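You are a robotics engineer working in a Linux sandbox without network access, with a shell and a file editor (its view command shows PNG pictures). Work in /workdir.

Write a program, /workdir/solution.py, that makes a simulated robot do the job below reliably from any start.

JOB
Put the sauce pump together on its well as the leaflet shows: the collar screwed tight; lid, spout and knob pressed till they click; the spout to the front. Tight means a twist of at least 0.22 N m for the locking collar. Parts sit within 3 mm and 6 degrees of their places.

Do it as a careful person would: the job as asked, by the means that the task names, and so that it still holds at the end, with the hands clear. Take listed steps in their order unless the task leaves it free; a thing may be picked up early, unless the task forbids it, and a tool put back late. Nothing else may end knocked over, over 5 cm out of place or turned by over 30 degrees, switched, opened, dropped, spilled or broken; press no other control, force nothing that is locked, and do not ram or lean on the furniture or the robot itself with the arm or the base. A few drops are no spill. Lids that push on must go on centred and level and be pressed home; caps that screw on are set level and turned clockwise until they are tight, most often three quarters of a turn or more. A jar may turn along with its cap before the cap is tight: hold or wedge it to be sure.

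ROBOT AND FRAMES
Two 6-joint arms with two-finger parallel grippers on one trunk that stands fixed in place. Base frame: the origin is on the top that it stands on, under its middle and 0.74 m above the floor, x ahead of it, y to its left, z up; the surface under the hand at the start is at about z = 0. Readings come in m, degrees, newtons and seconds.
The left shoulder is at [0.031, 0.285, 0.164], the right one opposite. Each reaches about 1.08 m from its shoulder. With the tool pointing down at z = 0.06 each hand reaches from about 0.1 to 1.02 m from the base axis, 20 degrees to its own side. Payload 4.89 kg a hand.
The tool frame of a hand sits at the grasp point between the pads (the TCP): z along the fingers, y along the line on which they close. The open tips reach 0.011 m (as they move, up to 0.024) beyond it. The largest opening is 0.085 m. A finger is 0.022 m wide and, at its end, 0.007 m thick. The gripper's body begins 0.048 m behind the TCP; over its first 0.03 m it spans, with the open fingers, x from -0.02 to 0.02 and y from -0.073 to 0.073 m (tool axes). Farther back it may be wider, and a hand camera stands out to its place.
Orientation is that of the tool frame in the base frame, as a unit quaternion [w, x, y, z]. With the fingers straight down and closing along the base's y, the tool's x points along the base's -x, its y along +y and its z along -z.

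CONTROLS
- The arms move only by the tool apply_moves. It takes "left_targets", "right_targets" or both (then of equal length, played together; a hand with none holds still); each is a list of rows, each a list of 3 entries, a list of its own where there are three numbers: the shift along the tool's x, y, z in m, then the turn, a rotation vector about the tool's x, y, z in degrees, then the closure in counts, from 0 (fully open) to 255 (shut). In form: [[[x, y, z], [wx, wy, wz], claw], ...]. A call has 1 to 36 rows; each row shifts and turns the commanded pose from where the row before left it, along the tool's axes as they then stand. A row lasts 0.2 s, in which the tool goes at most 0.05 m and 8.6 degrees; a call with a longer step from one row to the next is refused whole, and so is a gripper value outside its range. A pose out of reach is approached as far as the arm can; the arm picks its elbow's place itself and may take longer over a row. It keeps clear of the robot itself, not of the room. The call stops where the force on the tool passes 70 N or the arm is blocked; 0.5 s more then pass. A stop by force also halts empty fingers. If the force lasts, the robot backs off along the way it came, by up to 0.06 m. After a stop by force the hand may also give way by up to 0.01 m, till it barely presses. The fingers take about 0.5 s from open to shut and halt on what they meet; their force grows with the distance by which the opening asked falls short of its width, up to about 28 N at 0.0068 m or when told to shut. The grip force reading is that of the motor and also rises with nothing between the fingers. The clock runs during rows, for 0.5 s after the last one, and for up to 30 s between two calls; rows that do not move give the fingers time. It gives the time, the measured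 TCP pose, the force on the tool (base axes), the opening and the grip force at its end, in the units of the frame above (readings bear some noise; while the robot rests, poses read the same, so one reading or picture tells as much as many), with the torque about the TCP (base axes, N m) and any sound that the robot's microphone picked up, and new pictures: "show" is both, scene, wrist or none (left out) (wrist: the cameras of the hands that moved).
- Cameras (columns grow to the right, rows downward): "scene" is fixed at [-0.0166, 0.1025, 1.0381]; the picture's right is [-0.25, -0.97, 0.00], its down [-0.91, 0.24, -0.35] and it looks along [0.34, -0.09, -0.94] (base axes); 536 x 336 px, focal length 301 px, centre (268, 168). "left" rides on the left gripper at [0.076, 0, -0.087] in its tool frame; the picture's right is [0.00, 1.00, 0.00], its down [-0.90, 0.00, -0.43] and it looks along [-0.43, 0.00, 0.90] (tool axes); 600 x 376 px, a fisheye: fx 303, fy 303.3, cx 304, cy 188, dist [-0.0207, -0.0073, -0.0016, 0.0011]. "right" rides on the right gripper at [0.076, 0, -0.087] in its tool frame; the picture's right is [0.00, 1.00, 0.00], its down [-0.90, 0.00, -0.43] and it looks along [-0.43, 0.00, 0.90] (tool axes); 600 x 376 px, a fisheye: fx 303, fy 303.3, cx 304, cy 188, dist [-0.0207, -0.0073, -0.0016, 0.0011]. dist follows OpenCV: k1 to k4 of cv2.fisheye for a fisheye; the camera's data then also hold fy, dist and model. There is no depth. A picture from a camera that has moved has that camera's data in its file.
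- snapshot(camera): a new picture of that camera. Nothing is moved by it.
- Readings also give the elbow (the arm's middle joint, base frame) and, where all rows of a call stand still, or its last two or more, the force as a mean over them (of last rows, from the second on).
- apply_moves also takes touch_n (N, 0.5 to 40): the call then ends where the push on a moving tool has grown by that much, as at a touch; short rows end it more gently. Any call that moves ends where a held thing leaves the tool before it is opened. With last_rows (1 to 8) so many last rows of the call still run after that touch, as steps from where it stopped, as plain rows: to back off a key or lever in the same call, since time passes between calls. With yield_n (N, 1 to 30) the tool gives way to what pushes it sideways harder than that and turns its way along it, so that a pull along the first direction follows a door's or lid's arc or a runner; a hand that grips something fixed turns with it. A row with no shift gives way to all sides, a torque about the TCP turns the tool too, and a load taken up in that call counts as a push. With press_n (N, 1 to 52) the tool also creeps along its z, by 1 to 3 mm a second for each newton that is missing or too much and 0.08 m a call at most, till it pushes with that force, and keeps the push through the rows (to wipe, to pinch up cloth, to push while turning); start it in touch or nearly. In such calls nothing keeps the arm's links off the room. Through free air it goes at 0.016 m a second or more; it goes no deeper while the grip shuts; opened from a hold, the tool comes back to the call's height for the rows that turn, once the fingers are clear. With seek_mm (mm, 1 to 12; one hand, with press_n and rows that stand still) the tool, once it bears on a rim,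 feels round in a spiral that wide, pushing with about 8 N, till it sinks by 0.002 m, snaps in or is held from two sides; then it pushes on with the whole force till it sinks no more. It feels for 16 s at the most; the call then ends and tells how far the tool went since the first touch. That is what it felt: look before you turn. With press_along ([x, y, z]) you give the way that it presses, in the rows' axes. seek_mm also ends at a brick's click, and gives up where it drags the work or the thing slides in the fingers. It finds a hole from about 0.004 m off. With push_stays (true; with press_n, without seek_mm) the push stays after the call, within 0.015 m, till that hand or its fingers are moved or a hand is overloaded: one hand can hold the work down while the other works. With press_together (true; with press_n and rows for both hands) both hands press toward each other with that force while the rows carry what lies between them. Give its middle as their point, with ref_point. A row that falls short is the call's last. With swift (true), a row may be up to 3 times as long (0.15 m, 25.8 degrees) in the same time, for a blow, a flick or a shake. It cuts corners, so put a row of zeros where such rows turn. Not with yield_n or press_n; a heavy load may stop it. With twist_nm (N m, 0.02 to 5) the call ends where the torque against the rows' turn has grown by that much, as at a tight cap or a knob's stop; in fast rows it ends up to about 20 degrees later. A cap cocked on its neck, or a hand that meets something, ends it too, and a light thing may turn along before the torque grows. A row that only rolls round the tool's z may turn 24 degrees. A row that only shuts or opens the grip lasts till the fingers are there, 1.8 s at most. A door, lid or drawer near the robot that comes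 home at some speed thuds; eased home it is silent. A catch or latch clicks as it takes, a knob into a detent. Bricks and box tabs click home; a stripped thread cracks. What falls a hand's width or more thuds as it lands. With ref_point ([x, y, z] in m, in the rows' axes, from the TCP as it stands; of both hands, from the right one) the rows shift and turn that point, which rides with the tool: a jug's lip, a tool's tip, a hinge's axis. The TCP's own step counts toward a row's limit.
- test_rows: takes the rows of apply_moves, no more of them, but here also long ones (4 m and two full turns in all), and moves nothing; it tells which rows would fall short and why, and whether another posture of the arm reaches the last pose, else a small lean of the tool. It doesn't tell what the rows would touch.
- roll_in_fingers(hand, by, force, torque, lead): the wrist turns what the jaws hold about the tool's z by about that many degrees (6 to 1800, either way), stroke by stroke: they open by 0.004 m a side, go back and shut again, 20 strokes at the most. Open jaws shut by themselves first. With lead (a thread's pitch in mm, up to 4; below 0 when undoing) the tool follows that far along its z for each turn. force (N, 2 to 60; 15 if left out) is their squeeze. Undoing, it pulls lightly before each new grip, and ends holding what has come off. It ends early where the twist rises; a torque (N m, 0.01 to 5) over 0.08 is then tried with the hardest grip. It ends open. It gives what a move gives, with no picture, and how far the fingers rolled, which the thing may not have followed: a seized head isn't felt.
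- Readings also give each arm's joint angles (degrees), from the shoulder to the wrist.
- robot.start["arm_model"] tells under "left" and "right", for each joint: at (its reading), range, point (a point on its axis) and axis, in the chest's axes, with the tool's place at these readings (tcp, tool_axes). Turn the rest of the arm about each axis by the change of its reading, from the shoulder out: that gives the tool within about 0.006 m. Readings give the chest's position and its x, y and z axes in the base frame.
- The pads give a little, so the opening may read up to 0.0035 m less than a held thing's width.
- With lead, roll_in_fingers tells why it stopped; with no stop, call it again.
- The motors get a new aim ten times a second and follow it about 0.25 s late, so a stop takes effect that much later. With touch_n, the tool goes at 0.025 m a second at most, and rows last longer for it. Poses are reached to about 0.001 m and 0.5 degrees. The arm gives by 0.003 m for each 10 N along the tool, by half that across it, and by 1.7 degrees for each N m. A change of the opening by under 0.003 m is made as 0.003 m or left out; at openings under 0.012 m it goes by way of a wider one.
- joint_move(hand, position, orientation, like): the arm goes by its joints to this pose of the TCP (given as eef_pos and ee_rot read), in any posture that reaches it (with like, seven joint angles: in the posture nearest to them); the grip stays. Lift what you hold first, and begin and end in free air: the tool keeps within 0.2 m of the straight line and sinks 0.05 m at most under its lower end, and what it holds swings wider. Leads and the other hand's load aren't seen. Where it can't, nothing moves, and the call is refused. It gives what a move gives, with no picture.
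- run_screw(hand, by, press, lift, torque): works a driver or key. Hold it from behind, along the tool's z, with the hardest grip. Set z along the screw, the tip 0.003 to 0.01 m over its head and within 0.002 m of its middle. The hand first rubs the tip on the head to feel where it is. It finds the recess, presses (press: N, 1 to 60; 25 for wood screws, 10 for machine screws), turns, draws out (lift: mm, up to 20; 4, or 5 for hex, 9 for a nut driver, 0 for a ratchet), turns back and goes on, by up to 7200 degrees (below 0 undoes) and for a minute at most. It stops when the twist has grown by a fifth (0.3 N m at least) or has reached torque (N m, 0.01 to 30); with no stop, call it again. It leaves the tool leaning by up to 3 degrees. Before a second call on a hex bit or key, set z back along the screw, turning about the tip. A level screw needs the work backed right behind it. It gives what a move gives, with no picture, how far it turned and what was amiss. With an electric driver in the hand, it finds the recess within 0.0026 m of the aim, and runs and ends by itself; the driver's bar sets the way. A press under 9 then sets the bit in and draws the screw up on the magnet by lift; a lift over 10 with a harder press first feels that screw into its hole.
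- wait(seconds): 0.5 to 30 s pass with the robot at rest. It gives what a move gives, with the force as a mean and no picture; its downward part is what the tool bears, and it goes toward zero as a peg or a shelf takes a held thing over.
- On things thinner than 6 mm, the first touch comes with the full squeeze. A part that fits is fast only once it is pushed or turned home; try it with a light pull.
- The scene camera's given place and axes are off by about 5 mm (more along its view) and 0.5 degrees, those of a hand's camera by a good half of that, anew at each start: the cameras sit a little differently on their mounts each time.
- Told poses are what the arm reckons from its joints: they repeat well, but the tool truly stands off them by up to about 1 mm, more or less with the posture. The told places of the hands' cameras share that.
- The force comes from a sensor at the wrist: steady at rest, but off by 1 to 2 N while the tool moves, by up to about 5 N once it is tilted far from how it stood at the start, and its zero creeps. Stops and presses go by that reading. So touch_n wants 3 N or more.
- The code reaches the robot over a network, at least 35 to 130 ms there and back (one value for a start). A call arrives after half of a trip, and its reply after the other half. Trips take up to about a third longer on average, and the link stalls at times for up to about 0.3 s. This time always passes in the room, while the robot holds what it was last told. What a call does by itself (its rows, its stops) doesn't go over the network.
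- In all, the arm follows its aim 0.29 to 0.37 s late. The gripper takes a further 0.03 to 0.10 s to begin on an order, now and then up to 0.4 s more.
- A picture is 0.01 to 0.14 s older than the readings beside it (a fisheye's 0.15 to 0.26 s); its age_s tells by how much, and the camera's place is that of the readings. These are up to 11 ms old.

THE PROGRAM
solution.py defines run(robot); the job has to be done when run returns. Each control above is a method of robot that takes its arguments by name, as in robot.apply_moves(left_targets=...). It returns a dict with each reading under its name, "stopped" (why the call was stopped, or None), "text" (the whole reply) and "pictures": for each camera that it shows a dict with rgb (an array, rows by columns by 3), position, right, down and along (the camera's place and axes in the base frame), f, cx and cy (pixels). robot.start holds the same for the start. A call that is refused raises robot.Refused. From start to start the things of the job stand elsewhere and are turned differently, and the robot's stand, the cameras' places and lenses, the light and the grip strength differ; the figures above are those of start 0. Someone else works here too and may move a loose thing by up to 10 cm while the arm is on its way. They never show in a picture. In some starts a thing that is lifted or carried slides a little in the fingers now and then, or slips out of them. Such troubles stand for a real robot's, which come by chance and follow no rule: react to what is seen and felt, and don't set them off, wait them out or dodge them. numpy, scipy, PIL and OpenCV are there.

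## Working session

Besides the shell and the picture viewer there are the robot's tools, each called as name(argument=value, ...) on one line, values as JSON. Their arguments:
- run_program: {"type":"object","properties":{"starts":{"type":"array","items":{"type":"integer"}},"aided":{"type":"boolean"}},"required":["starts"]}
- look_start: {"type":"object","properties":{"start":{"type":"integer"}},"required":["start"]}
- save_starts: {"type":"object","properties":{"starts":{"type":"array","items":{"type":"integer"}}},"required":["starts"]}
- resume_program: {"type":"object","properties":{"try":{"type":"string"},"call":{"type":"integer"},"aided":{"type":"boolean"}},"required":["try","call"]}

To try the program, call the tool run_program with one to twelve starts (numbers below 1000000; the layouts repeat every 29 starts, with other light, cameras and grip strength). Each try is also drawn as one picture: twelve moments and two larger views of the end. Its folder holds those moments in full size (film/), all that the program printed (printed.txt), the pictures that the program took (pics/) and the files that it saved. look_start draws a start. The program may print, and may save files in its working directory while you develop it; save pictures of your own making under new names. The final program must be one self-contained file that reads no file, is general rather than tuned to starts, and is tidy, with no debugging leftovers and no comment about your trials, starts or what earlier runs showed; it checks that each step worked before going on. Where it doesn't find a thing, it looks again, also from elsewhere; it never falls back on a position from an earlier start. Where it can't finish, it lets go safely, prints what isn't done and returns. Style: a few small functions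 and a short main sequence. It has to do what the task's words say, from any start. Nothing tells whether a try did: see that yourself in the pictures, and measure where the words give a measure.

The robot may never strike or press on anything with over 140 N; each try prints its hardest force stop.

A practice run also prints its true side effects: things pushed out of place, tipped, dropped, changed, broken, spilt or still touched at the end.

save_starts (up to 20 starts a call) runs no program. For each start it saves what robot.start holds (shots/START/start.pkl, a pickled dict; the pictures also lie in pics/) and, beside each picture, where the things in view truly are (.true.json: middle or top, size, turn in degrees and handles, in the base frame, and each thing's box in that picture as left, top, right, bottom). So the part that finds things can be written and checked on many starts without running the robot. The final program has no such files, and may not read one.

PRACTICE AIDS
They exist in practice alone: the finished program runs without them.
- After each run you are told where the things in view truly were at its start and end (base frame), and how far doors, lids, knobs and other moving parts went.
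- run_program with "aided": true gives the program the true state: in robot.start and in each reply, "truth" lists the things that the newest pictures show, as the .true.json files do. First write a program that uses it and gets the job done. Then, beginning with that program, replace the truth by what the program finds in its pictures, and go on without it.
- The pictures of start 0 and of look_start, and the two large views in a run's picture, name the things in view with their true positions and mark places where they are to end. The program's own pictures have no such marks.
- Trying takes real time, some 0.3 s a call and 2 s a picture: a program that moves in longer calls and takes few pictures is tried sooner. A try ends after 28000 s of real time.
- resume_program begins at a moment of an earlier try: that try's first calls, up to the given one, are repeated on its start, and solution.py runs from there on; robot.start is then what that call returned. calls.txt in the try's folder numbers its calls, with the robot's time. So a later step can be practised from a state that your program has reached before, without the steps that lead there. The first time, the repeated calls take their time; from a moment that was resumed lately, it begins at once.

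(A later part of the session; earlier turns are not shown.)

View /workdir/tmp/a.png

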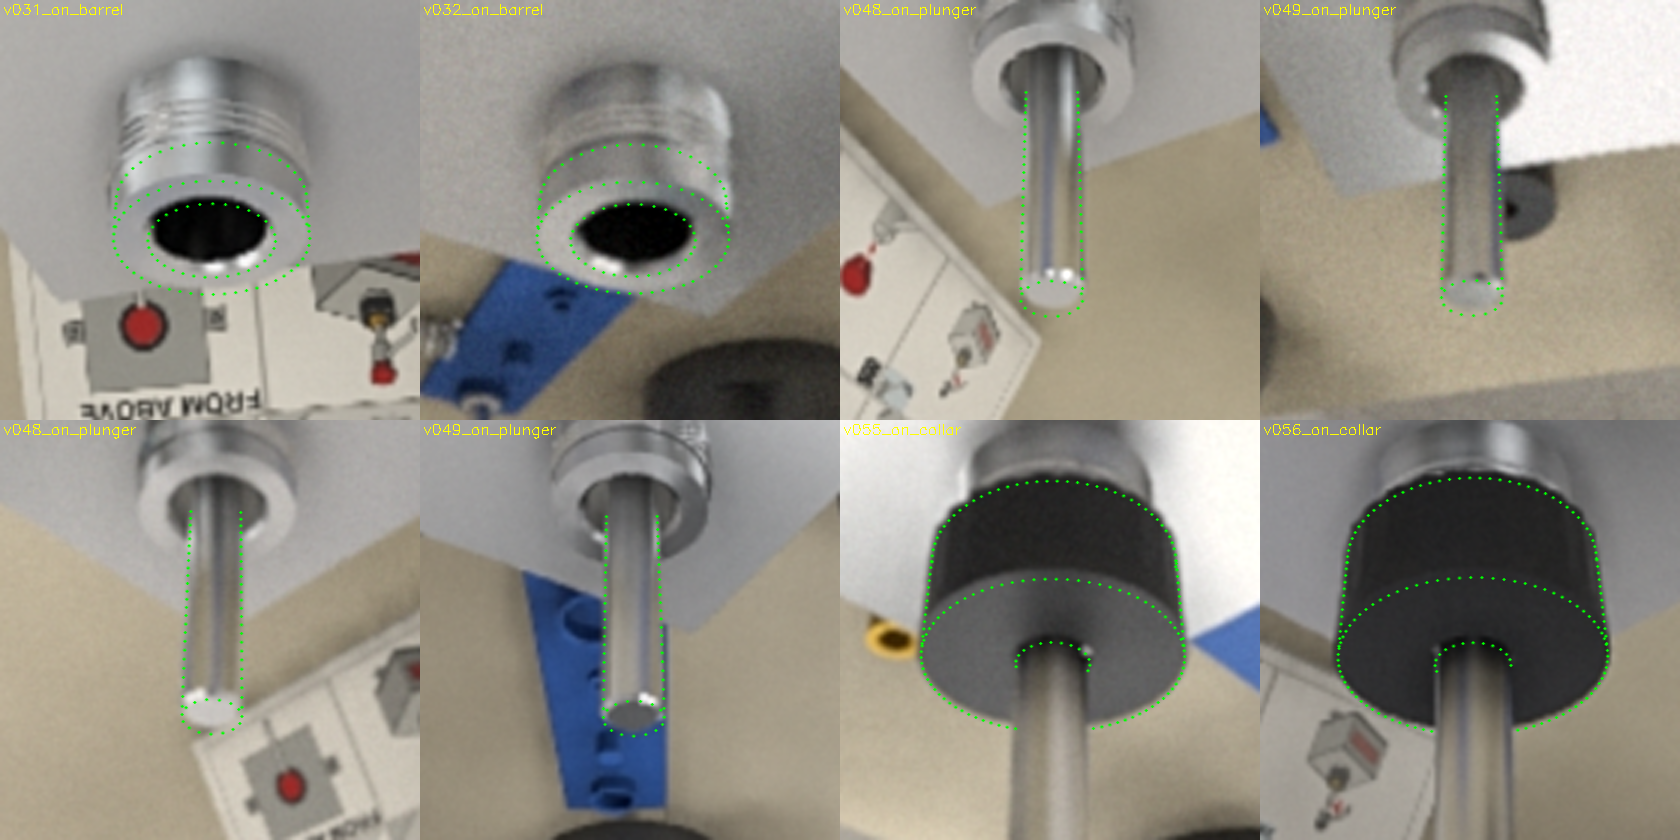

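```bash
cd /workdir && wc -l src/*.py && cat src/10_math.py src/20_arm.py
```

```text
   80 src/10_math.py
  110 src/20_arm.py
  173 src/30_rig.py
   97 src/40_view.py
  210 src/50_shape.py
   57 src/60_parts.py
  143 src/65_find.py
  195 src/70_look.py
  109 src/75_plan.py
  142 src/80_handle.py
  174 src/85_job.py
 1490 total
import collections
import functools
import itertools

import cv2
import numpy as np
from scipy.ndimage import distance_transform_edt
from scipy.spatial.transform import Rotation

X, Y, Z = np.eye(3)
SIDES = ("left", "right")


class Trouble(Exception):
    """A step did not go as planned."""


# ---------------------------------------------------------------- poses (4 x 4 matrices)

def pose(rotation=np.eye(3), position=(0, 0, 0)):
    result = np.eye(4)
    result[:3, :3], result[:3, 3] = rotation, position
    return result


def shift(x=0.0, y=0.0, z=0.0):
    return pose(position=(x, y, z))


def turn(axis, degrees):
    return pose(Rotation.from_rotvec(np.multiply(axis, degrees), degrees=True).as_matrix())


def nudge(step):
    """The pose of a shift (m) and a rotation vector (radians)."""
    return pose(cv2.Rodrigues(np.asarray(step[3:], float))[0], step[:3])


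def inverse(frame):
    return pose(frame[:3, :3].T, -frame[:3, :3].T @ frame[:3, 3])


def mapped(frame, points):
    return points @ np.swapaxes(frame[..., :3, :3], -1, -2) + frame[..., None, :3, 3]


def length(vectors):
    return np.sqrt(dot(vectors, vectors))


def dot(a, b):
    return np.einsum("...i,...i->...", a, b)


def unit(vectors):
    return vectors / np.maximum(length(vectors), 1e-12)[..., None]


def rotation_between(a, b):
    """The rotation vector (degrees, in a's axes) that turns pose a to pose b."""
    return Rotation.from_matrix(a[:3, :3].T @ b[:3, :3]).as_rotvec(degrees=True)


def tilt_of(frame):
    return np.degrees(np.arccos(np.clip(frame[2, 2], -1, 1)))


def yaw_of(frame):
    return np.degrees(np.arctan2(frame[1, 0], frame[0, 0]))


def line(a, b, step=0.04, angle=7.0):
    """Poses on the straight way from a (left out) to b."""
    offset, rotation = b[:3, 3] - a[:3, 3], rotation_between(a, b)
    count = int(max(1, np.ceil(length(offset) / step), np.ceil(length(rotation) / angle)))
    return [shift(*offset * part) @ a @ turn(rotation, part) for part in np.arange(1, count + 1) / count]


DOWN = turn(Y, 180)
YAWS = np.array([turn(Z, yaw) for yaw in range(0, 360, 15)])


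# ---------------------------------------------------------------- the arms and what they must keep clear of

MIRROR = {"right": np.ones(4), "left": np.array([1.0, -1, 1, 1])}
SHOULDER = np.array([0.06, -0.42, 0.164])
UPPER_ARM, FOREARM, WRIST_SIDE, WRIST_LINK, HAND = 0.425, 0.392, 0.134, 0.1, 0.242
JOINT_RANGE = np.array([[-165, -90, 10, -60, 14, -168], [165, 105, 160, 268, 166, 168]])
WIDEST, ROOMY = 0.085, 0.025


def joints_for(side, tools):
    """Joint angles (degrees) for tool poses, NaN where they are out of reach. The left arm mirrors the right."""
    tools = np.asarray(tools) * np.outer(MIRROR[side], MIRROR[side])
    tool_x, tool_z = tools[..., :3, 0], tools[..., :3, 2]
    wrist = tools[..., :3, 3] - HAND * tool_z - SHOULDER
    with np.errstate(invalid="ignore", divide="ignore"):
        swing = np.arctan2(wrist[..., 1], wrist[..., 0]) - np.arcsin(WRIST_SIDE / length(wrist[..., :2]))
        ahead = np.stack([np.cos(swing), np.sin(swing), 0 * swing], -1)
        aside = np.cross(Z, ahead)
        link = unit(np.cross(tool_z, aside))
        forward, upward = dot(wrist - WRIST_LINK * link, ahead), (wrist - WRIST_LINK * link)[..., 2]
        elbow = np.arccos((forward ** 2 + upward ** 2 - UPPER_ARM ** 2 - FOREARM ** 2) / (2 * UPPER_ARM * FOREARM))
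        lift = np.arctan2(forward, upward) - np.arctan2(FOREARM * np.sin(elbow), UPPER_ARM + FOREARM * np.cos(elbow))
        pitch = lift + elbow + np.arctan2(link[..., 2], dot(link, ahead))
        roll = np.arctan2(dot(np.cross(-link, tool_x), tool_z), dot(-link, tool_x))
        angles = np.degrees(np.stack([swing, lift, elbow, pitch, np.arccos(dot(tool_z, aside)), roll], -1))
        within = ((angles >= JOINT_RANGE[0]) & (angles <= JOINT_RANGE[1])).all(-1, keepdims=True)
    return np.where(within, angles, np.nan)


def posture(side, joints):
    """Tool poses and the centres of the spheres that wrap the arm's links, for rows of joint angles."""
    swing, lift, elbow, pitch, bend, roll = np.radians(np.atleast_2d(joints)).T[..., None]
    ahead = np.cos(swing) * X + np.sin(swing) * Y
    aside = np.cross(Z, ahead)
    upper, fore, link = (np.sin(a) * ahead + np.cos(a) * Z for a in (lift, lift + elbow, lift + elbow - pitch + np.pi / 2))
    tool_z = np.cos(bend) * aside + np.sin(bend) * np.cross(aside, link)
    tool_x = -np.cos(roll) * link - np.sin(roll) * np.cross(tool_z, link)
    base = SHOULDER + 0 * ahead
    knee = base + UPPER_ARM * upper
    first = knee + FOREARM * fore
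    second = first + WRIST_SIDE * aside
    third = second + WRIST_LINK * link
    ends = [(base - 0.12 * Z, base + 0.02 * Z), (base, base + 0.16 * aside), (base + 0.138 * aside, knee + 0.138 * aside),
            (knee + 0.16 * aside, knee), (knee, first), (first - 0.015 * aside, second),
            (second - 0.02 * link, third), (third - 0.02 * tool_z, third + 0.11 * tool_z)]
    centres = np.concatenate([np.linspace(a, b, count, axis=1) for (a, b), count in zip(ends, LINK_SPHERES)], 1)
    tools = np.tile(np.eye(4), (len(base), 1, 1))
    tools[:, :3] = np.stack([tool_x, np.cross(tool_z, tool_x), tool_z, third + HAND * tool_z], -1)
    return tools * np.outer(MIRROR[side], MIRROR[side]), centres * MIRROR[side][:3]


LINK_SPHERES = (4, 6, 11, 5, 10, 5, 4, 5)
LINK_RADII = np.repeat((0.072, 0.066, 0.086, 0.07, 0.056, 0.05, 0.05, 0.046), LINK_SPHERES)
INNER_SPHERES, OUTER_SPHERES = sum(LINK_SPHERES[:3]), sum(LINK_SPHERES[:6])


def tip_reach(opening):
    """How far the finger tips stand out beyond the TCP."""
    return np.sqrt(0.0575 ** 2 - (opening / 2 - 0.0057) ** 2) - 0.033


def hand_spheres(opening):
    """Spheres (x, y, z, radius in the tool frame) that wrap the fingers, their links, the palm and, last, what is bolted on."""
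    half, tip = opening / 2, tip_reach(opening)
    crank = np.radians(33) - np.arcsin((half - 0.0057) / 0.0575)
    knuckle = (0.0306 + 0.032 * np.cos(crank), 0.032 * np.sin(crank) - 0.083)
    chains = [((half + 0.0035, tip - 0.0035), (half + 0.0035, tip - 0.0035), 1, 0.0035, (-0.008, 0, 0.008)),
              ((half + 0.0068, tip - 0.012), (half + 0.0068, tip - 0.034), 4, 0.0068, (-0.0055, 0.0055)),
              ((half + 0.009, tip - 0.043), (0.018, -0.06), 3, 0.008, (-0.01, 0.01)),
              ((half + 0.026, tip - 0.0485), knuckle, 8, 0.006, (-0.0095, 0.0095)),
              ((0.007, -0.066), (0.028, -0.082), 2, 0.018, (0,))]
    gripper = [(x, side * y, z, radius) for first, last, count, radius, offsets in chains
               for y, z in np.linspace(first, last, count) for x in offsets for side in (1, -1)]
    return np.array(gripper + [(0, 0, -0.1, 0.03), (0.083, 0, -0.1, 0.025), (0.052, 0, -0.116, 0.016), (-0.043, 0, -0.099, 0.02)])


def block(frame, half_x, half_y, half_z, corner=0.0):
    """An obstacle: a box round the frame's origin, its upright edges rounded by corner."""
    return inverse(frame), np.array([half_x - corner, half_y - corner]), half_z, corner


def distance_to(obstacle, points):
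    to_local, half, half_z, corner = obstacle
    local = np.abs(points @ to_local[:3, :3].T + to_local[:3, 3])
    flat = local[..., :2] - half
    both = np.stack([length(np.maximum(flat, 0)) + np.minimum(flat.max(-1), 0) - corner, local[..., 2] - half_z], -1)
    return length(np.maximum(both, 0)) + np.minimum(both.max(-1), 0)


def gap_to(obstacles, centres, radii):
    """For each row of spheres, the least gap to the obstacles, or ROOMY if that is less."""
    gaps, middle = np.full(len(centres), ROOMY), centres.mean(0)
    reach = length(centres - middle).max(0) + radii + ROOMY
    for obstacle in obstacles:
        near = distance_to(obstacle, middle) < reach
        if near.any():
            gaps = np.minimum(gaps, (distance_to(obstacle, centres[:, near]) - radii[near]).min(-1))
    return gaps


def gap_between(centres, radii, other_centres, other_radii):
    square = dot(centres, centres)[..., None] + dot(other_centres, other_centres)[..., None, :]
    square = square - 2 * centres @ np.swapaxes(other_centres, -1, -2)
    return (np.sqrt(np.maximum(square, 0)) - radii[:, None] - other_radii).min((-1, -2))


MAST = [block(shift(z=0.05), 0.055, 0.055, 0.06, 0.055), block(shift(-0.035, 0, 0.12), 0.1, 0.028, 0.025),
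        block(shift(-0.078, 0, 0.46) @ turn(Y, -13), 0.035, 0.035, 0.37, 0.035), block(shift(-0.12, 0, 0.89), 0.09, 0.1, 0.1)]
```

```bash
cd /workdir && cat src/30_rig.py src/40_view.py
```

```text
class Arm:
    """One arm: its readings, what it holds, and moves that keep clear of the room and of the other arm."""

    def __init__(self, robot, side, reading, obstacles):
        self.robot, self.side, self.reading, self.obstacles = robot, side, reading, obstacles
        self.other, self.claw, self.clicked = None, 0, False
        self.part, self.held = None, None
        self.mount, self.offset = np.eye(4), np.eye(4)

    def read(self, name):
        return np.array(self.reading[f"{self.side}_{name}"], float)

    @property
    def tool(self):
        return self.offset @ pose(Rotation.from_quat(np.roll(self.read("ee_rot"), -1)).as_matrix(), self.read("eef_pos"))

    @property
    def joints(self):
        return np.delete(self.read("joint angles"), 2)

    @property
    def opening(self):
        return float(np.clip(self.read("opening"), 0, WIDEST))

    def spheres(self, joints, hand=None, load=True):
        """Centres and radii of all spheres of the arm; hand replaces those of the gripper and its load."""
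        if hand is None:
            hand = hand_spheres(self.opening)
            if load and self.part:
                wrap = KINDS[self.part].spheres
                hand = np.vstack([hand, np.c_[mapped(self.held, wrap[:, :3]), wrap[:, 3]]])
        tools, links = posture(self.side, joints)
        return np.concatenate([links, mapped(tools, hand[:, :3])], 1), np.r_[LINK_RADII, hand[:, 3]]

    def clearance(self, joints, hand=None, ignore=()):
        """For each row of joint angles, the least gap to the room and the arm itself; -1 if out of reach."""
        joints = np.atleast_2d(joints)
        gaps, valid = np.full(len(joints), -1.0), ~np.isnan(joints[:, 0])
        if valid.any():
            centres, radii = self.spheres(joints[valid], hand)
            other_base = block(shift(*SHOULDER * MIRROR[self.other.side][:3] - 0.04 * Z), 0.08, 0.08, 0.13, 0.08)
            known = [part for name, parts in self.obstacles.items() if name not in ignore for part in parts]
            inner, forearm = slice(INNER_SPHERES), slice(INNER_SPHERES, OUTER_SPHERES - 5)
            outer, gripper, moving = slice(OUTER_SPHERES, None), slice(len(LINK_RADII), None), slice(LINK_SPHERES[0], None)
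            gaps[valid] = np.min([gap_between(centres[:, outer], radii[outer], centres[:, inner], radii[inner]),
                                  gap_between(centres[:, gripper], radii[gripper], centres[:, forearm], radii[forearm]),
                                  gap_to([*MAST, other_base, *known], centres[:, moving], radii[moving])], 0)
        return gaps

    def gap_to_other(self, joints, other_joints):
        return gap_between(*self.spheres(joints), *self.other.spheres(other_joints)) - 0.012

    def detours(self, start, goal, tries):
        """Ways (rows of joint angles) from start to goal: the straight one, higher ones, then some by chance."""
        def raised(joints, height):
            tool = posture(self.side, joints)[0][0]
            return joints_for(self.side, shift(z=max(height - tool[2, 3], 0.03)) @ tool)

        rng, options = np.random.default_rng(0), [[]]
        for height in (0.2, 0.28, 0.36, 0.46):
            options += [[raised(start, height)], [raised(goal, height)], [raised(start, height), raised(goal, height)]]
        for _ in range(tries):
            middle = np.clip((start + goal) / 2 + rng.normal(size=6) * (30, 20, 25, 20, 10, 40), *JOINT_RANGE)
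            options += [[middle], [raised(start, 0.3), middle, raised(goal, 0.3)]]
        for corners in ([start, *vias, goal] for vias in options if not np.isnan(vias).any()):
            yield np.vstack([np.linspace(a, b, 2 + int(np.abs((b - a) / (1.5, 1.5, 2, 3, 3, 6)).max()))
                             for a, b in zip(corners, corners[1:])])

    def route(self, start, goal, other_joints, tries=0):
        """Joint angles along a free way from start to goal, high and with room to spare if can be; or None."""
        best, best_grade = None, 0
        for count, path in enumerate(self.detours(start, goal, tries)):
            if best_grade == 4 or (best_grade and count > 12):
                break
            gaps = np.minimum(self.clearance(path), self.gap_to_other(path, other_joints))
            hand = self.spheres(path)[0][:, len(LINK_RADII):]
            lows, away = hand[..., 2].min(1), hand.mean(1)[:, None] - hand.mean(1)[[0, -1]]
            needed = (gaps[[0, -1]] - 0.002 + 0.1 * length(away)).min(1)
            high = (lows > np.minimum((lows[[0, -1]] - 0.02 + 1.5 * length(away[..., :2])).min(1), 0.125)).all()
            grade = (gaps >= np.minimum(needed, 0.006)).all() * (1 + 2 * high + (gaps >= np.minimum(needed, 0.018)).all())
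            if grade > best_grade:
                best, best_grade = path, grade
        return best

    def call(self, control, **arguments):
        reply = getattr(self.robot, control)(**arguments)
        self.reading.update(reply)
        self.clicked |= any(sound in reply["text"].partition("heard")[2] for sound in ("snap", "click"))
        return reply

    def rows(self, rows, **options):
        return self.call("apply_moves", **{f"{self.side}_targets": rows}, **options)

    def still(self, count):
        return [[[0, 0, 0], [0, 0, 0], self.claw]] * count

    def open_to(self, opening):
        self.claw = int(np.clip(255 * (1 - opening / WIDEST), 0, 255))
        self.rows(self.still(3))

    def follow(self, poses, rest=0, **options):
        """Move through the poses; returns the reply of the last call."""
        poses = [self.tool] + list(poses)
        rows = [[(inverse(a) @ b)[:3, 3].tolist(), rotation_between(a, b).tolist(), self.claw] for a, b in zip(poses, poses[1:])]
        rows += self.still(rest)
        for first in range(0, len(rows), 36):
            reply = self.rows(rows[first:first + 36], **options)
            if reply["stopped"]:
                break
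        return reply

    def glide(self, goal, step=0.015, **options):
        """Move straight to goal."""
        return self.follow(line(self.tool, goal, step), rest=2, **options)

    def rise(self, height, step=0.015, **options):
        """Move straight up, or down if height is below 0."""
        return self.glide(shift(z=height) @ self.tool, step, **options)

    def roll_to(self, angle, **options):
        """Turn the last joint to that angle."""
        by = angle - self.joints[5]
        count = 1 + int(abs(by) / 15)
        return self.rows([[[0, 0, 0], [0, 0, by / count], self.claw]] * count + self.still(2), **options)

    def run_path(self, path, goal=None):
        tools = list(posture(self.side, path)[0])
        poses = [self.tool]
        for tool, after in zip(tools[1:-1], tools[2:]):
            if len(line(poses[-1], after)) > 1:
                poses += line(poses[-1], tool)
        poses += line(poses[-1], tools[-1] if goal is None else goal)
        reply = self.follow(poses[1:], rest=2)
        if reply["stopped"] or length(self.tool[:3, 3] - poses[-1][:3, 3]) > 0.01:
            raise Trouble(f"the {self.side} arm did not get through: {reply['stopped']}")

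    def way_to(self, goal, then=()):
        """The paths of the other arm (None if it may stay) and of this one to goal, with room for the poses in then."""
        wanted = joints_for(self.side, [goal, *then])
        if np.isnan(wanted).any():
            return None
        parks = sorted(PARKS, key=lambda park: np.abs((park - self.other.joints) * (3, 1, 1, 0, 0, 0)).sum())
        attempts = 0
        for park in [None] + parks * (self.other.part is None):
            there = self.other.joints if park is None else np.r_[park[:5], self.other.joints[5]]
            if self.gap_to_other(wanted, there).min() < 0.008:
                continue
            if park is not None and min(self.other.clearance(there), self.gap_to_other(self.joints, there)) < 0.008:
                continue
            aside = None if park is None else self.other.route(self.other.joints, there, self.joints, tries=10)
            path = self.route(self.joints, wanted[0], there, tries=10 + 10 * attempts) if park is None or aside is not None else None
            if path is not None:
                return aside, path
            attempts += 1
            if attempts > 6:
                break
        return None

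    def travel(self, goal, then=()):
        """Go to goal, the other arm making room first if need be. False if there is no free way."""
        way = self.way_to(goal, then)
        if way is None:
            return False
        if way[0] is not None:
            self.other.run_path(way[0])
        self.run_path(way[1], goal)
        return True


PARKS = [np.array([swing, lift, elbow, lift + elbow, 90, 0]) for swing in range(-90, 61, 15)
         for lift, elbow in ((-15, 100), (-25, 70), (-45, 115), (15, 65))]


# ---------------------------------------------------------------- pictures

CAMERA = shift(0.076, 0, -0.087) @ turn(Y, -25.5) @ turn(Z, 90)


class View:
    """A picture of a hand camera: its slopes, what colour each pixel has, and where the robot does not block it."""

    def __init__(self, arm, picture):
        self.arm, self.picture = arm, picture
        axes = Rotation.from_matrix(np.column_stack([picture[name] for name in ("right", "down", "along")]))
        self.told = pose(axes.as_matrix(), picture["position"])
        self.rays = lens_rays(picture)
        self.free = self.unblocked()
        light, warm, cool = tones(picture["rgb"], self.free > 0)
        self.colours = colour_maps(light, warm, cool)
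        blend = np.dstack([np.exp(0.6 * light), np.clip(warm, -0.5, 0.5), 1.5 * np.clip(cool, -0.4, 0.5)]).astype(np.float32)
        self.slopes = [cv2.Scharr(blend, -1, *order, scale=1 / 32) for order in ((1, 0), (0, 1))]

    def unblocked(self):
        """Which pixels show neither the arms nor the mast nor the black corners of the picture."""
        arm, fingers = self.arm, hand_spheres(self.arm.opening)[:-4]
        own, others = posture(arm.side, arm.joints)[1][0, :OUTER_SPHERES], arm.other.spheres(arm.other.joints, load=False)
        mast = np.vstack([np.linspace((0, 0, 0.02), (-0.156, 0, 0.8), 25), np.linspace((-0.11, 0, 0.12), (0.04, 0, 0.12), 6)])
        centres = np.vstack([own, others[0][0], mast, mapped(arm.tool, fingers[:, :3])]) - self.camera[:3, 3]
        radii = np.r_[LINK_RADII[:OUTER_SPHERES], others[1], 0.055, 0.05, [0.035] * 29, fingers[:, 3] + 0.0015].clip(0, 0.072)
        free = cv2.resize((self.rays[..., 2] > 0.5).astype(np.uint8), self.picture["rgb"].shape[1::-1])
        angles = np.linspace(0, 2 * np.pi, 16, endpoint=False)[:, None]
        for centre, radius in zip(centres, radii):
            if length(centre) > radius and centre @ self.camera[:3, 2] > 0:
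                across = unit(np.cross(centre, (0.6, 0.1, 0.8)))
                rim = np.cos(angles) * across + np.sin(angles) * np.cross(unit(centre), across)
                rim = centre + rim * radius / np.sqrt(1 - radius ** 2 / (centre @ centre))
                cv2.fillPoly(free, [self.project(self.camera[:3, 3] + rim).astype(np.int32)], 0)
        return cv2.erode(free, np.ones((5, 5)), borderValue=0, borderType=cv2.BORDER_CONSTANT)

    @property
    def camera(self):
        return self.arm.offset @ self.told @ self.arm.mount

    def project(self, points):
        """Where points lie in the picture (column, row)."""
        lens, local = self.picture, mapped(inverse(self.camera), points)
        radius = np.maximum(length(local[..., :2]), 1e-9)
        angle = np.arctan2(radius, local[..., 2])
        bent = angle * np.polyval([*lens["dist"][::-1], 1], np.minimum(angle, 1.5) ** 2)
        return local[..., :2] * (bent / radius)[..., None] * (lens["f"], lens["fy"]) + (lens["cx"], lens["cy"])

    def show(self, colour, points, usable):
        """How much (0 to 1) of the colour is seen at the points, and the weight that this view of them deserves."""
        columns, rows = np.clip(self.project(points) + 0.5, 0, np.subtract(usable.shape[::-1], 1)).astype(int).T
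        away = points - self.camera[:3, 3]
        return self.colours[colour][rows, columns] / 255, usable[rows, columns] * np.minimum(0.1 / dot(away, away), 2)


def lens_rays(lens):
    """The unit ray of every second pixel of a fisheye, in the camera's frame."""
    rows, columns = np.indices(lens["rgb"].shape[:2])[:, ::2, ::2] + 0.5
    flat = np.dstack([(columns - lens["cx"]) / lens["f"], (rows - lens["cy"]) / lens["fy"]])
    angles = np.linspace(0, 1.5, 500)
    angle = np.interp(length(flat), angles * np.polyval([*lens["dist"][::-1], 1], angles ** 2), angles)
    return np.dstack([unit(flat) * np.sin(angle)[..., None], np.cos(angle)]).astype(np.float32)


def tones(rgb, free):
    """Lightness, redness and blueness of each pixel, measured from those of the table's beige."""
    logs = np.log(cv2.GaussianBlur(rgb.astype(np.float32), (0, 0), 0.6) + 12)
    light, warm, cool = logs.mean(-1), logs[..., 0] - logs[..., 1], logs[..., 2] - logs[..., :2].mean(-1)
    table = free & (light > 4) & (cool > -0.45) & (np.abs(warm - 0.06) < 0.15)
    table = table & (np.abs(cool - np.percentile(cool[table], 8) - 0.02) < 0.04) if table.any() else light > 0
    return [part - np.median(part[table]) for part in (light, warm, cool)]


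def colour_maps(light, warm, cool):
    """How surely (0 to 255) each pixel has each colour. Inside the dark well only what glints counts as grey."""
    def ramp(values, zero, one):
        return np.clip((values - zero) / (one - zero), 0, 1)

    def background(values, span):
        return (cv2.medianBlur((255 * ramp(values, -span, span)).astype(np.uint8), 41) / 127.5 - 1) * span

    blue, red, backdrop = ramp(cool, 0.35, 0.55), ramp(warm, 0.3, 0.6), background(light, 3)
    grey = ramp(cool, 0.03, 0.09) * (1 - cv2.dilate(blue, np.ones((3, 3)))) * (1 - red)
    dull = ramp(backdrop, -0.3, -0.5) * ramp(background(cool, 0.5), 0.04, 0.1) * ramp(light - backdrop, 0.3, 0.12)
    maps = {"blue": blue, "red": red, "yellow": ramp(cool, -0.15, -0.4) * (1 - red), "grey": grey * (1 - dull),
            "dark": grey * ramp(light, -0.1, -0.4), "beige": ramp(np.abs(cool), 0.06, 0.04) * ramp(np.abs(warm), 0.08, 0.05)}
    return {name: (255 * part).astype(np.uint8) for name, part in maps.items()}


def shaded(eye, points, centres, radii):
    """Which points the spheres hide from the eye."""
    rays, centres = points - eye, centres - eye
    reach = length(rays)[:, None]
    along = (rays / reach) @ centres.T
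    return ((dot(centres, centres) - along ** 2 < radii ** 2) & (along > 0.03) & (along < reach)).any(-1)
```

```bash
cd /workdir && cat src/50_shape.py src/60_parts.py
```

```text
# ---------------------------------------------------------------- shapes, and how they show in a picture

class Solid:
    """A piece of a thing: a tube, box or flattened ball round the z axis of its frame, from height low to high."""

    def __init__(self, kind, size, low, high, bore=0.0, frame=np.eye(4)):
        self.kind, self.bore = kind, bore / 2
        self.half = np.r_[np.broadcast_to(size, 2), high - low] / 2
        self.frame = frame @ shift(z=(low + high) / 2)

    def obstacle(self, place):
        return block(place @ self.frame, *self.half, 0 if self.kind == "box" else self.half[0])

    def hull(self, grow=0.0):
        """Points all over the surface, grown by so much."""
        cube = np.array([point for point in itertools.product((-1, -0.5, 0, 0.5, 1), repeat=3) if np.abs(point).max() == 1])
        if self.kind == "tube":
            cube[:, :2] = unit(cube[:, :2])
        return mapped(self.frame, (unit(cube) if self.kind == "ball" else cube) * (self.half + grow))

    def spheres(self):
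        """Spheres (x, y, z, radius) that roughly fill it."""
        radius = max(self.half.min(), 0.008)
        inner = np.maximum(self.half - radius, 0)
        centres = np.array(list(itertools.product(*(np.linspace(-a, a, 1 + int(np.ceil(a / radius))) for a in inner))))
        return np.c_[mapped(self.frame, centres), np.full(len(centres), radius)]

    def hit(self, eye, rays, shrink=0.0):
        """Where unit rays enter (inf if they miss), the normals there, and which of them go into the bore."""
        half = self.half - shrink
        eye, rays = mapped(inverse(self.frame), eye[None])[0] / half, rays @ self.frame[:3, :3] / half + 1e-9
        enter, leave = -eye / rays - 1 / np.abs(rays), -eye / rays + 1 / np.abs(rays)
        normals = -np.sign(rays) * np.eye(3)[enter.argmax(-1)]
        if self.kind != "box":
            curved = np.array([1, 1, self.kind == "ball"])
            a, b, c = dot(rays * curved, rays), rays @ (eye * curved), eye @ (eye * curved) - 1
            root = np.sqrt(np.maximum(b * b - a * c, 0))
            enter[:, :2], leave[:, :2] = ((-b - root) / a)[:, None], ((-b + root) / a)[:, None]
            normals = np.where(enter[:, :1] >= enter[:, 2:], unit((eye + enter[:, :1] * rays) * curved / half), -np.sign(rays) * Z)
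        enter, leave = enter.max(-1), leave.min(-1)
        across = ((eye + enter[:, None] * rays) * half)[:, :2]
        inside = (np.abs(across).max(-1) if self.kind == "box" else length(across)) < self.bore
        return np.where((enter < leave) & (enter > 0), enter, np.inf), normals @ self.frame[:3, :3].T, inside

    def outline(self, eye, spacing):
        """Points on the edges and on the silhouette as seen from eye, with their tangents."""
        eye = mapped(inverse(self.frame), eye[None])[0] / self.half
        circles, lines, bore = [], [], self.bore / self.half[0]
        if self.kind == "ball":
            across = unit(np.cross(eye, (1, 0.1, 0.01)))
            circles.append((eye / (eye @ eye), np.sqrt(max(1 - 1 / (eye @ eye), 0)), across, unit(np.cross(eye, across))))
        elif self.kind == "tube":
            circles += [(end * Z, radius, X, Y) for end in (-1, 1) for radius in (1, bore) if radius]
            bearing, spread = np.arctan2(eye[1], eye[0]), np.arccos(1 / max(length(eye[:2]), 1))
            sides = [np.cos(a) * X + np.sin(a) * Y for a in (bearing - spread, bearing + spread) if spread > 0.6]
            lines += [(side - Z, side + Z) for side in sides]
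        else:
            square = np.array([X + Y, Y - X, -X - Y, X - Y])
            loops = [square - Z, square + Z] + [square * bore + Z] * int(bore > 0)
            lines += [(loop[i - 1], loop[i]) for loop in loops for i in range(4)] + list(zip(loops[0], loops[1]))
        points, tangents = [], []
        for centre, radius, u, v in circles:
            count = max(8, int(2 * np.pi * radius * self.half[0] / spacing))
            angles = np.linspace(0, 2 * np.pi, count, endpoint=False)[:, None]
            points.append(centre + radius * (np.cos(angles) * u + np.sin(angles) * v))
            tangents.append(np.cos(angles) * v - np.sin(angles) * u)
        for a, b in lines:
            points.append(np.linspace(a, b, 2 + int(length((b - a) * self.half) / spacing))[1:-1])
            tangents.append(np.tile(b - a, (len(points[-1]), 1)))
        return mapped(self.frame, np.vstack(points) * self.half), unit(np.vstack(tangents) * self.half) @ self.frame[:3, :3].T


tube, box, ball = (functools.partial(Solid, kind) for kind in ("tube", "box", "ball"))


def pipe(diameter, start, end):
    """A tube between two points (x, z) of the plane y = 0."""
    way = np.subtract(end, start)
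    return tube(diameter, 0, length(way), frame=shift(start[0], 0, start[1]) @ turn(Y, np.degrees(np.arctan2(*way))))


def cast(shape, place, eye, rays, shrink=0.0):
    """For each ray the depth of the shape, its normal there, and whether the ray goes into a bore."""
    hits = [solid.hit(mapped(inverse(place), eye[None])[0], rays @ place[:3, :3], shrink) for solid in shape]
    depths, normals, inside = (np.array(part) for part in zip(*hits))
    first = depths.argmin(0), np.arange(len(rays))
    return depths[first], normals[first] @ place[:3, :3].T, inside[first]


def sample(image, spots):
    """The image's values at fractional pixel places; zero outside it."""
    flat = spots.reshape(-1, spots.shape[-2], 2).astype(np.float32)
    return cv2.remap(image, flat, None, cv2.INTER_LINEAR).reshape(spots.shape[:-1] + image.shape[2:])


class Edges:
    """The visible outline of a shape in one view, and the picture's edge strength across it."""

    OFFSETS = np.arange(-16, 16.1, 0.5)

    def __init__(self, shape, place, view, screens=()):
        eye = view.camera[:3, 3]
        local_eye = mapped(inverse(place), eye[None])[0]
        spacing = max(3 * length(local_eye) / view.picture["f"], max(solid.half[:2].max() for solid in shape) / 30)
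        points, tangents = (np.vstack(part) for part in zip(*(solid.outline(local_eye, spacing) for solid in shape)))
        world = mapped(place, points)
        spots, rays = view.project(world), unit(world - eye)
        shown = sample(view.free, spots[None])[0] > 0
        for screen, where in [(shape, place), *screens]:
            shown &= cast(screen, where, eye, rays, 0.0002)[0] > length(world - eye)
        along = view.project(mapped(place, points + 1e-4 * tangents)) - spots
        shown &= length(along) * length(world - eye) > 0.25e-4 * view.picture["f"]
        self.view, self.points, self.spots = view, points[shown], spots[shown]
        self.normals = unit(along[shown]) @ np.array([[0, 1], [-1, 0]])
        self.strength = np.zeros((0, len(self.OFFSETS)))
        if shown.any():
            probes = self.spots[:, None] + self.OFFSETS[:, None] * self.normals[:, None]
            across, down = (sample(slope, probes) for slope in view.slopes)
            steep = length(across * self.normals[:, None, None, 0] + down * self.normals[:, None, None, 1])
            total = np.sqrt(dot(across, across) + dot(down, down)) + 1e-6
            self.strength = (steep / total) ** 4 * steep / (steep + 0.05)

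    def displaced(self, place):
        """How far across itself each outline point lies in the picture if the shape is at place."""
        return dot(self.view.project(mapped(place, self.points)) - self.spots, self.normals)


def strength_at(strength, offsets):
    index = np.clip((offsets - Edges.OFFSETS[0]) * 2, 0, len(Edges.OFFSETS) - 1.001)
    low, rows = index.astype(int), np.arange(len(strength))
    return strength[rows, low] * (1 + low - index) + strength[rows, low + 1] * (index - low)


def nearest_edges(strength, offsets, reach=1.5):
    """The offsets of the strongest edges within reach of the given ones, and their strengths."""
    inner = strength[:, 1:-1]
    peaks = (inner >= strength[:, :-2]) & (inner > strength[:, 2:]) & (np.abs(Edges.OFFSETS[1:-1] - offsets[:, None]) <= reach)
    best, rows = (inner * peaks).argmax(-1), np.arange(len(strength))
    before, top, after = (strength[rows, best + i] for i in range(3))
    return Edges.OFFSETS[best + 1] + 0.25 * (after - before) / np.maximum(2 * top - before - after, 1e-6), top * peaks[rows, best]


def best_step(strength, jacobian, prior, search):
    """The step (in units of its spread) that lays outlines best on edges: a random search, then least squares."""
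    rng, step = np.random.default_rng(0), np.zeros(len(prior))
    spread = np.linalg.cholesky(np.linalg.inv(jacobian.T @ jacobian / len(jacobian) / 6 ** 2 + np.eye(len(prior))))
    for scale in search:
        trials = step + np.vstack([0 * step, scale * rng.normal(size=(400, len(prior))) @ spread.T])
        merit = strength_at(strength, trials @ jacobian.T).sum(-1) - 0.5 * dot(trials + prior, trials + prior)
        step = trials[merit.argmax()]
    for _ in range(5):
        edges, weights = nearest_edges(strength, jacobian @ step)
        weights = weights / (1 + ((edges - jacobian @ step) / 0.6) ** 2)
        step = np.linalg.solve(jacobian.T * weights @ jacobian + np.eye(len(prior)), jacobian.T @ (weights * edges) - prior)
    return step


def fit(shape, place, views, spread, axes=None, screens=(), rounds=3):
    """Refine a shape's pose on the edges in the views. It may be off by about spread (m, radians) along and about
    axes (those of the base if left out). Returns the pose and the mean edge strength on its outline."""
    pivot = pose(position=place[:3, 3]) if axes is None else axes
    spread, total = np.asarray(spread, float), np.zeros(6)

    def moved(step):
        return pivot @ nudge(step * spread) @ inverse(pivot) @ place

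    for search in ((1, 1, 0.6, 0.3, 0.15), (0.5, 0.3, 0.15), (0.15,), ())[:rounds]:
        edges = [Edges(shape, moved(total), view, screens) for view in views]
        if sum(len(edge.points) for edge in edges) < 10:
            return place, 0.0
        strength = np.vstack([edge.strength for edge in edges])
        jacobian = np.column_stack([np.concatenate([edge.displaced(moved(total + 0.01 * unit_step)) for edge in edges]) / 0.01
                                    for unit_step in np.eye(6)])
        step = best_step(strength, jacobian, total, search)
        total = total + step
    return moved(total), float(strength_at(strength, jacobian @ step).mean())


def best_fit(shape, guesses, views, spread, axes=None, screens=()):
    """Like fit, from the best of several first guesses."""
    rough = max((fit(shape, guess, views, spread, axes, screens, rounds=1) for guess in guesses), key=lambda result: result[1])
    return fit(shape, rough[0], views, spread, axes, screens)


def calibrate(shape, place, views):
    """Find how the camera really sits on its hand from views of one upright thing. Returns that thing's pose."""
    arm, start = views[0].arm, views[0].arm.mount
    spread, total = np.array([0.004] * 3 + [0.006] * 3 + [0.004, 0.004, 0.0005, 0.02]), np.zeros(10)

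    def apply(step):
        arm.mount = start @ nudge((step * spread)[:6])
        return place @ nudge(np.insert((step * spread)[6:], 3, (0, 0)))

    targets = []
    for view in views:
        guesses = [shift(x, y) @ place for x, y in itertools.product((-0.009, 0, 0.009), repeat=2)]
        targets.append(Edges(shape, best_fit(shape, guesses, [view], (0.004, 0.004, 0.006, 0.006, 0.006, 0.01))[0], view))
    for attempt in range(4):
        if attempt > 1:
            targets = [Edges(shape, apply(total), view) for view in views]
        edges, weights = nearest_edges(np.vstack([edge.strength for edge in targets]),
                                       np.zeros(sum(len(edge.points) for edge in targets)))
        now, *others = (np.concatenate([edge.displaced(apply(step)) for edge in targets])
                        for step in [total, *(total + 0.01 * np.eye(10))])
        jacobian = (np.array(others) - now).T / 0.01
        weights = weights / (1 + ((edges - (now if attempt else 0)) / 0.6) ** 2)
        total = total + np.linalg.solve(jacobian.T * weights @ jacobian + np.eye(10), jacobian.T @ (weights * (edges - now)) - total)
    return apply(total)


# ---------------------------------------------------------------- the things of the job (origin: middle of the foot)

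class Kind:
    """What a thing looks like. leans: how it may rest besides upright; span: the range of its headings (0 if round)."""

    def __init__(self, colour, shape, leans=(), span=0):
        self.mirrors, self.colour = colour == "metal", "grey" if colour == "metal" else colour
        self.shape, self.span = shape, span
        self.points = np.vstack([solid.hull() for solid in shape])
        self.middle = (self.points.min(0) + self.points.max(0)) / 2
        self.size = np.ptp(self.points, axis=0).max()
        self.width = 2 * shape[0].half[0]
        self.spheres = np.vstack([solid.spheres() for solid in shape])
        self.rests = [np.eye(4)] + [shift(z=-mapped(lean, self.points)[:, 2].min()) @ lean for lean in leans]

    def centre(self, place):
        return mapped(place, self.middle[None])[0]


KINDS = {
    "leaflet": Kind("grey", [box((0.002, 0.42), 0, 0.299, frame=shift(-0.0958, 0, 0.0046) @ turn(Y, 30)),
                             box((0.193, 0.42), 0, 0.004)], span=90),
    "well": Kind("metal", [box(0.13, 0.008, 0.098, 0.1105), box(0.13, 0, 0.008), box((0.023, 0.174), 0, 0.002)], span=90),
    "board": Kind("blue", [box((0.245, 0.07), 0, 0.008)], span=180),
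    "other board": Kind("blue", [box((0.245, 0.07), 0, 0.008)], span=180),
    "lid": Kind("metal", [tube(0.044, 0.011, 0.033, 0.034), box(0.13, 0.0085, 0.011), box(0.108, 0, 0.0085)], span=90),
    "knob": Kind("red", [tube(0.0375, 0.0125, 0.0235), tube(0.024, 0, 0.0125)], [turn(Y, 96), turn(Y, 62), turn(Y, 180)]),
    "ring": Kind("yellow", [tube(0.0255, 0, 0.015, 0.014)], [turn(Y, 90)]),
    "collar": Kind("dark", [tube(0.0515, 0, 0.025, 0.0145)]),
    "barrel": Kind("metal", [tube(0.0415, 0.085, 0.095, 0.027), tube(0.0315, 0, 0.085)], [turn(Y, 86.6)]),
    "spout": Kind("metal", [tube(0.028, 0, 0.034), tube(0.009, 0.034, 0.043), pipe(0.0085, (0.012, 0.0245), (0.084, 0.0243)),
                            pipe(0.0085, (0.084, 0.0243), (0.097, 0.0056))], [turn(Y, 6) @ turn(X, a) for a in (90, -90)], 360),
    "plunger": Kind("metal", [tube(0.0135, 0.011, 0.105), tube(0.0245, 0, 0.011)], [turn(Y, 93.3)]),
    "spring": Kind("grey", [tube(0.022, 0, 0.05, 0.018)], [turn(Y, 90)]),
    "ball": Kind("metal", [ball(0.016, 0, 0.016)]),
}
BOARDS = ("board", "other board")
WELL_INSIDE, WELL_RIM, STEP_UP = 0.055, 0.098, 0.008
WELL_WALLS = [box((0.01, 0.13), 0, WELL_RIM, frame=turn(Z, yaw) @ shift(0.06)) for yaw in range(0, 360, 90)]
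BOARD_PEGS = [tube(size, 0, 0.022, frame=shift(x * way)) for size, x in ((0.04, 0.09), (0.018, 0.03)) for way in (1, -1)]

# For each part in the leaflet's order: how low on it the fingers may grip, the height of its foot over the table
# when the hand has brought it down, and the height at which it ends.
Step = collections.namedtuple("Step", "floors brought seat clicks")
STEPS = {
    "lid": Step((0.013,), 0.0934, 0.092, True),
    "barrel": Step((0.083,), 0.0425, 0.0405, False),
    "ball": Step((0.002,), 0.1375, 0.042, False),
    "spring": Step((0.032,), 0.1075, 0.048, False),
    "plunger": Step((0.085,), 0.0985, 0.0985, False),
    "collar": Step((0.0125,), 0.125, 0.115, False),
    "ring": Step((0.002, 0.007), 0.14, 0.14, False),
    "spout": Step((-0.004, 0.012), 0.1935, 0.188, True),
    "knob": Step((0.008, 0.013), 0.2235, 0.222, True),
}
```

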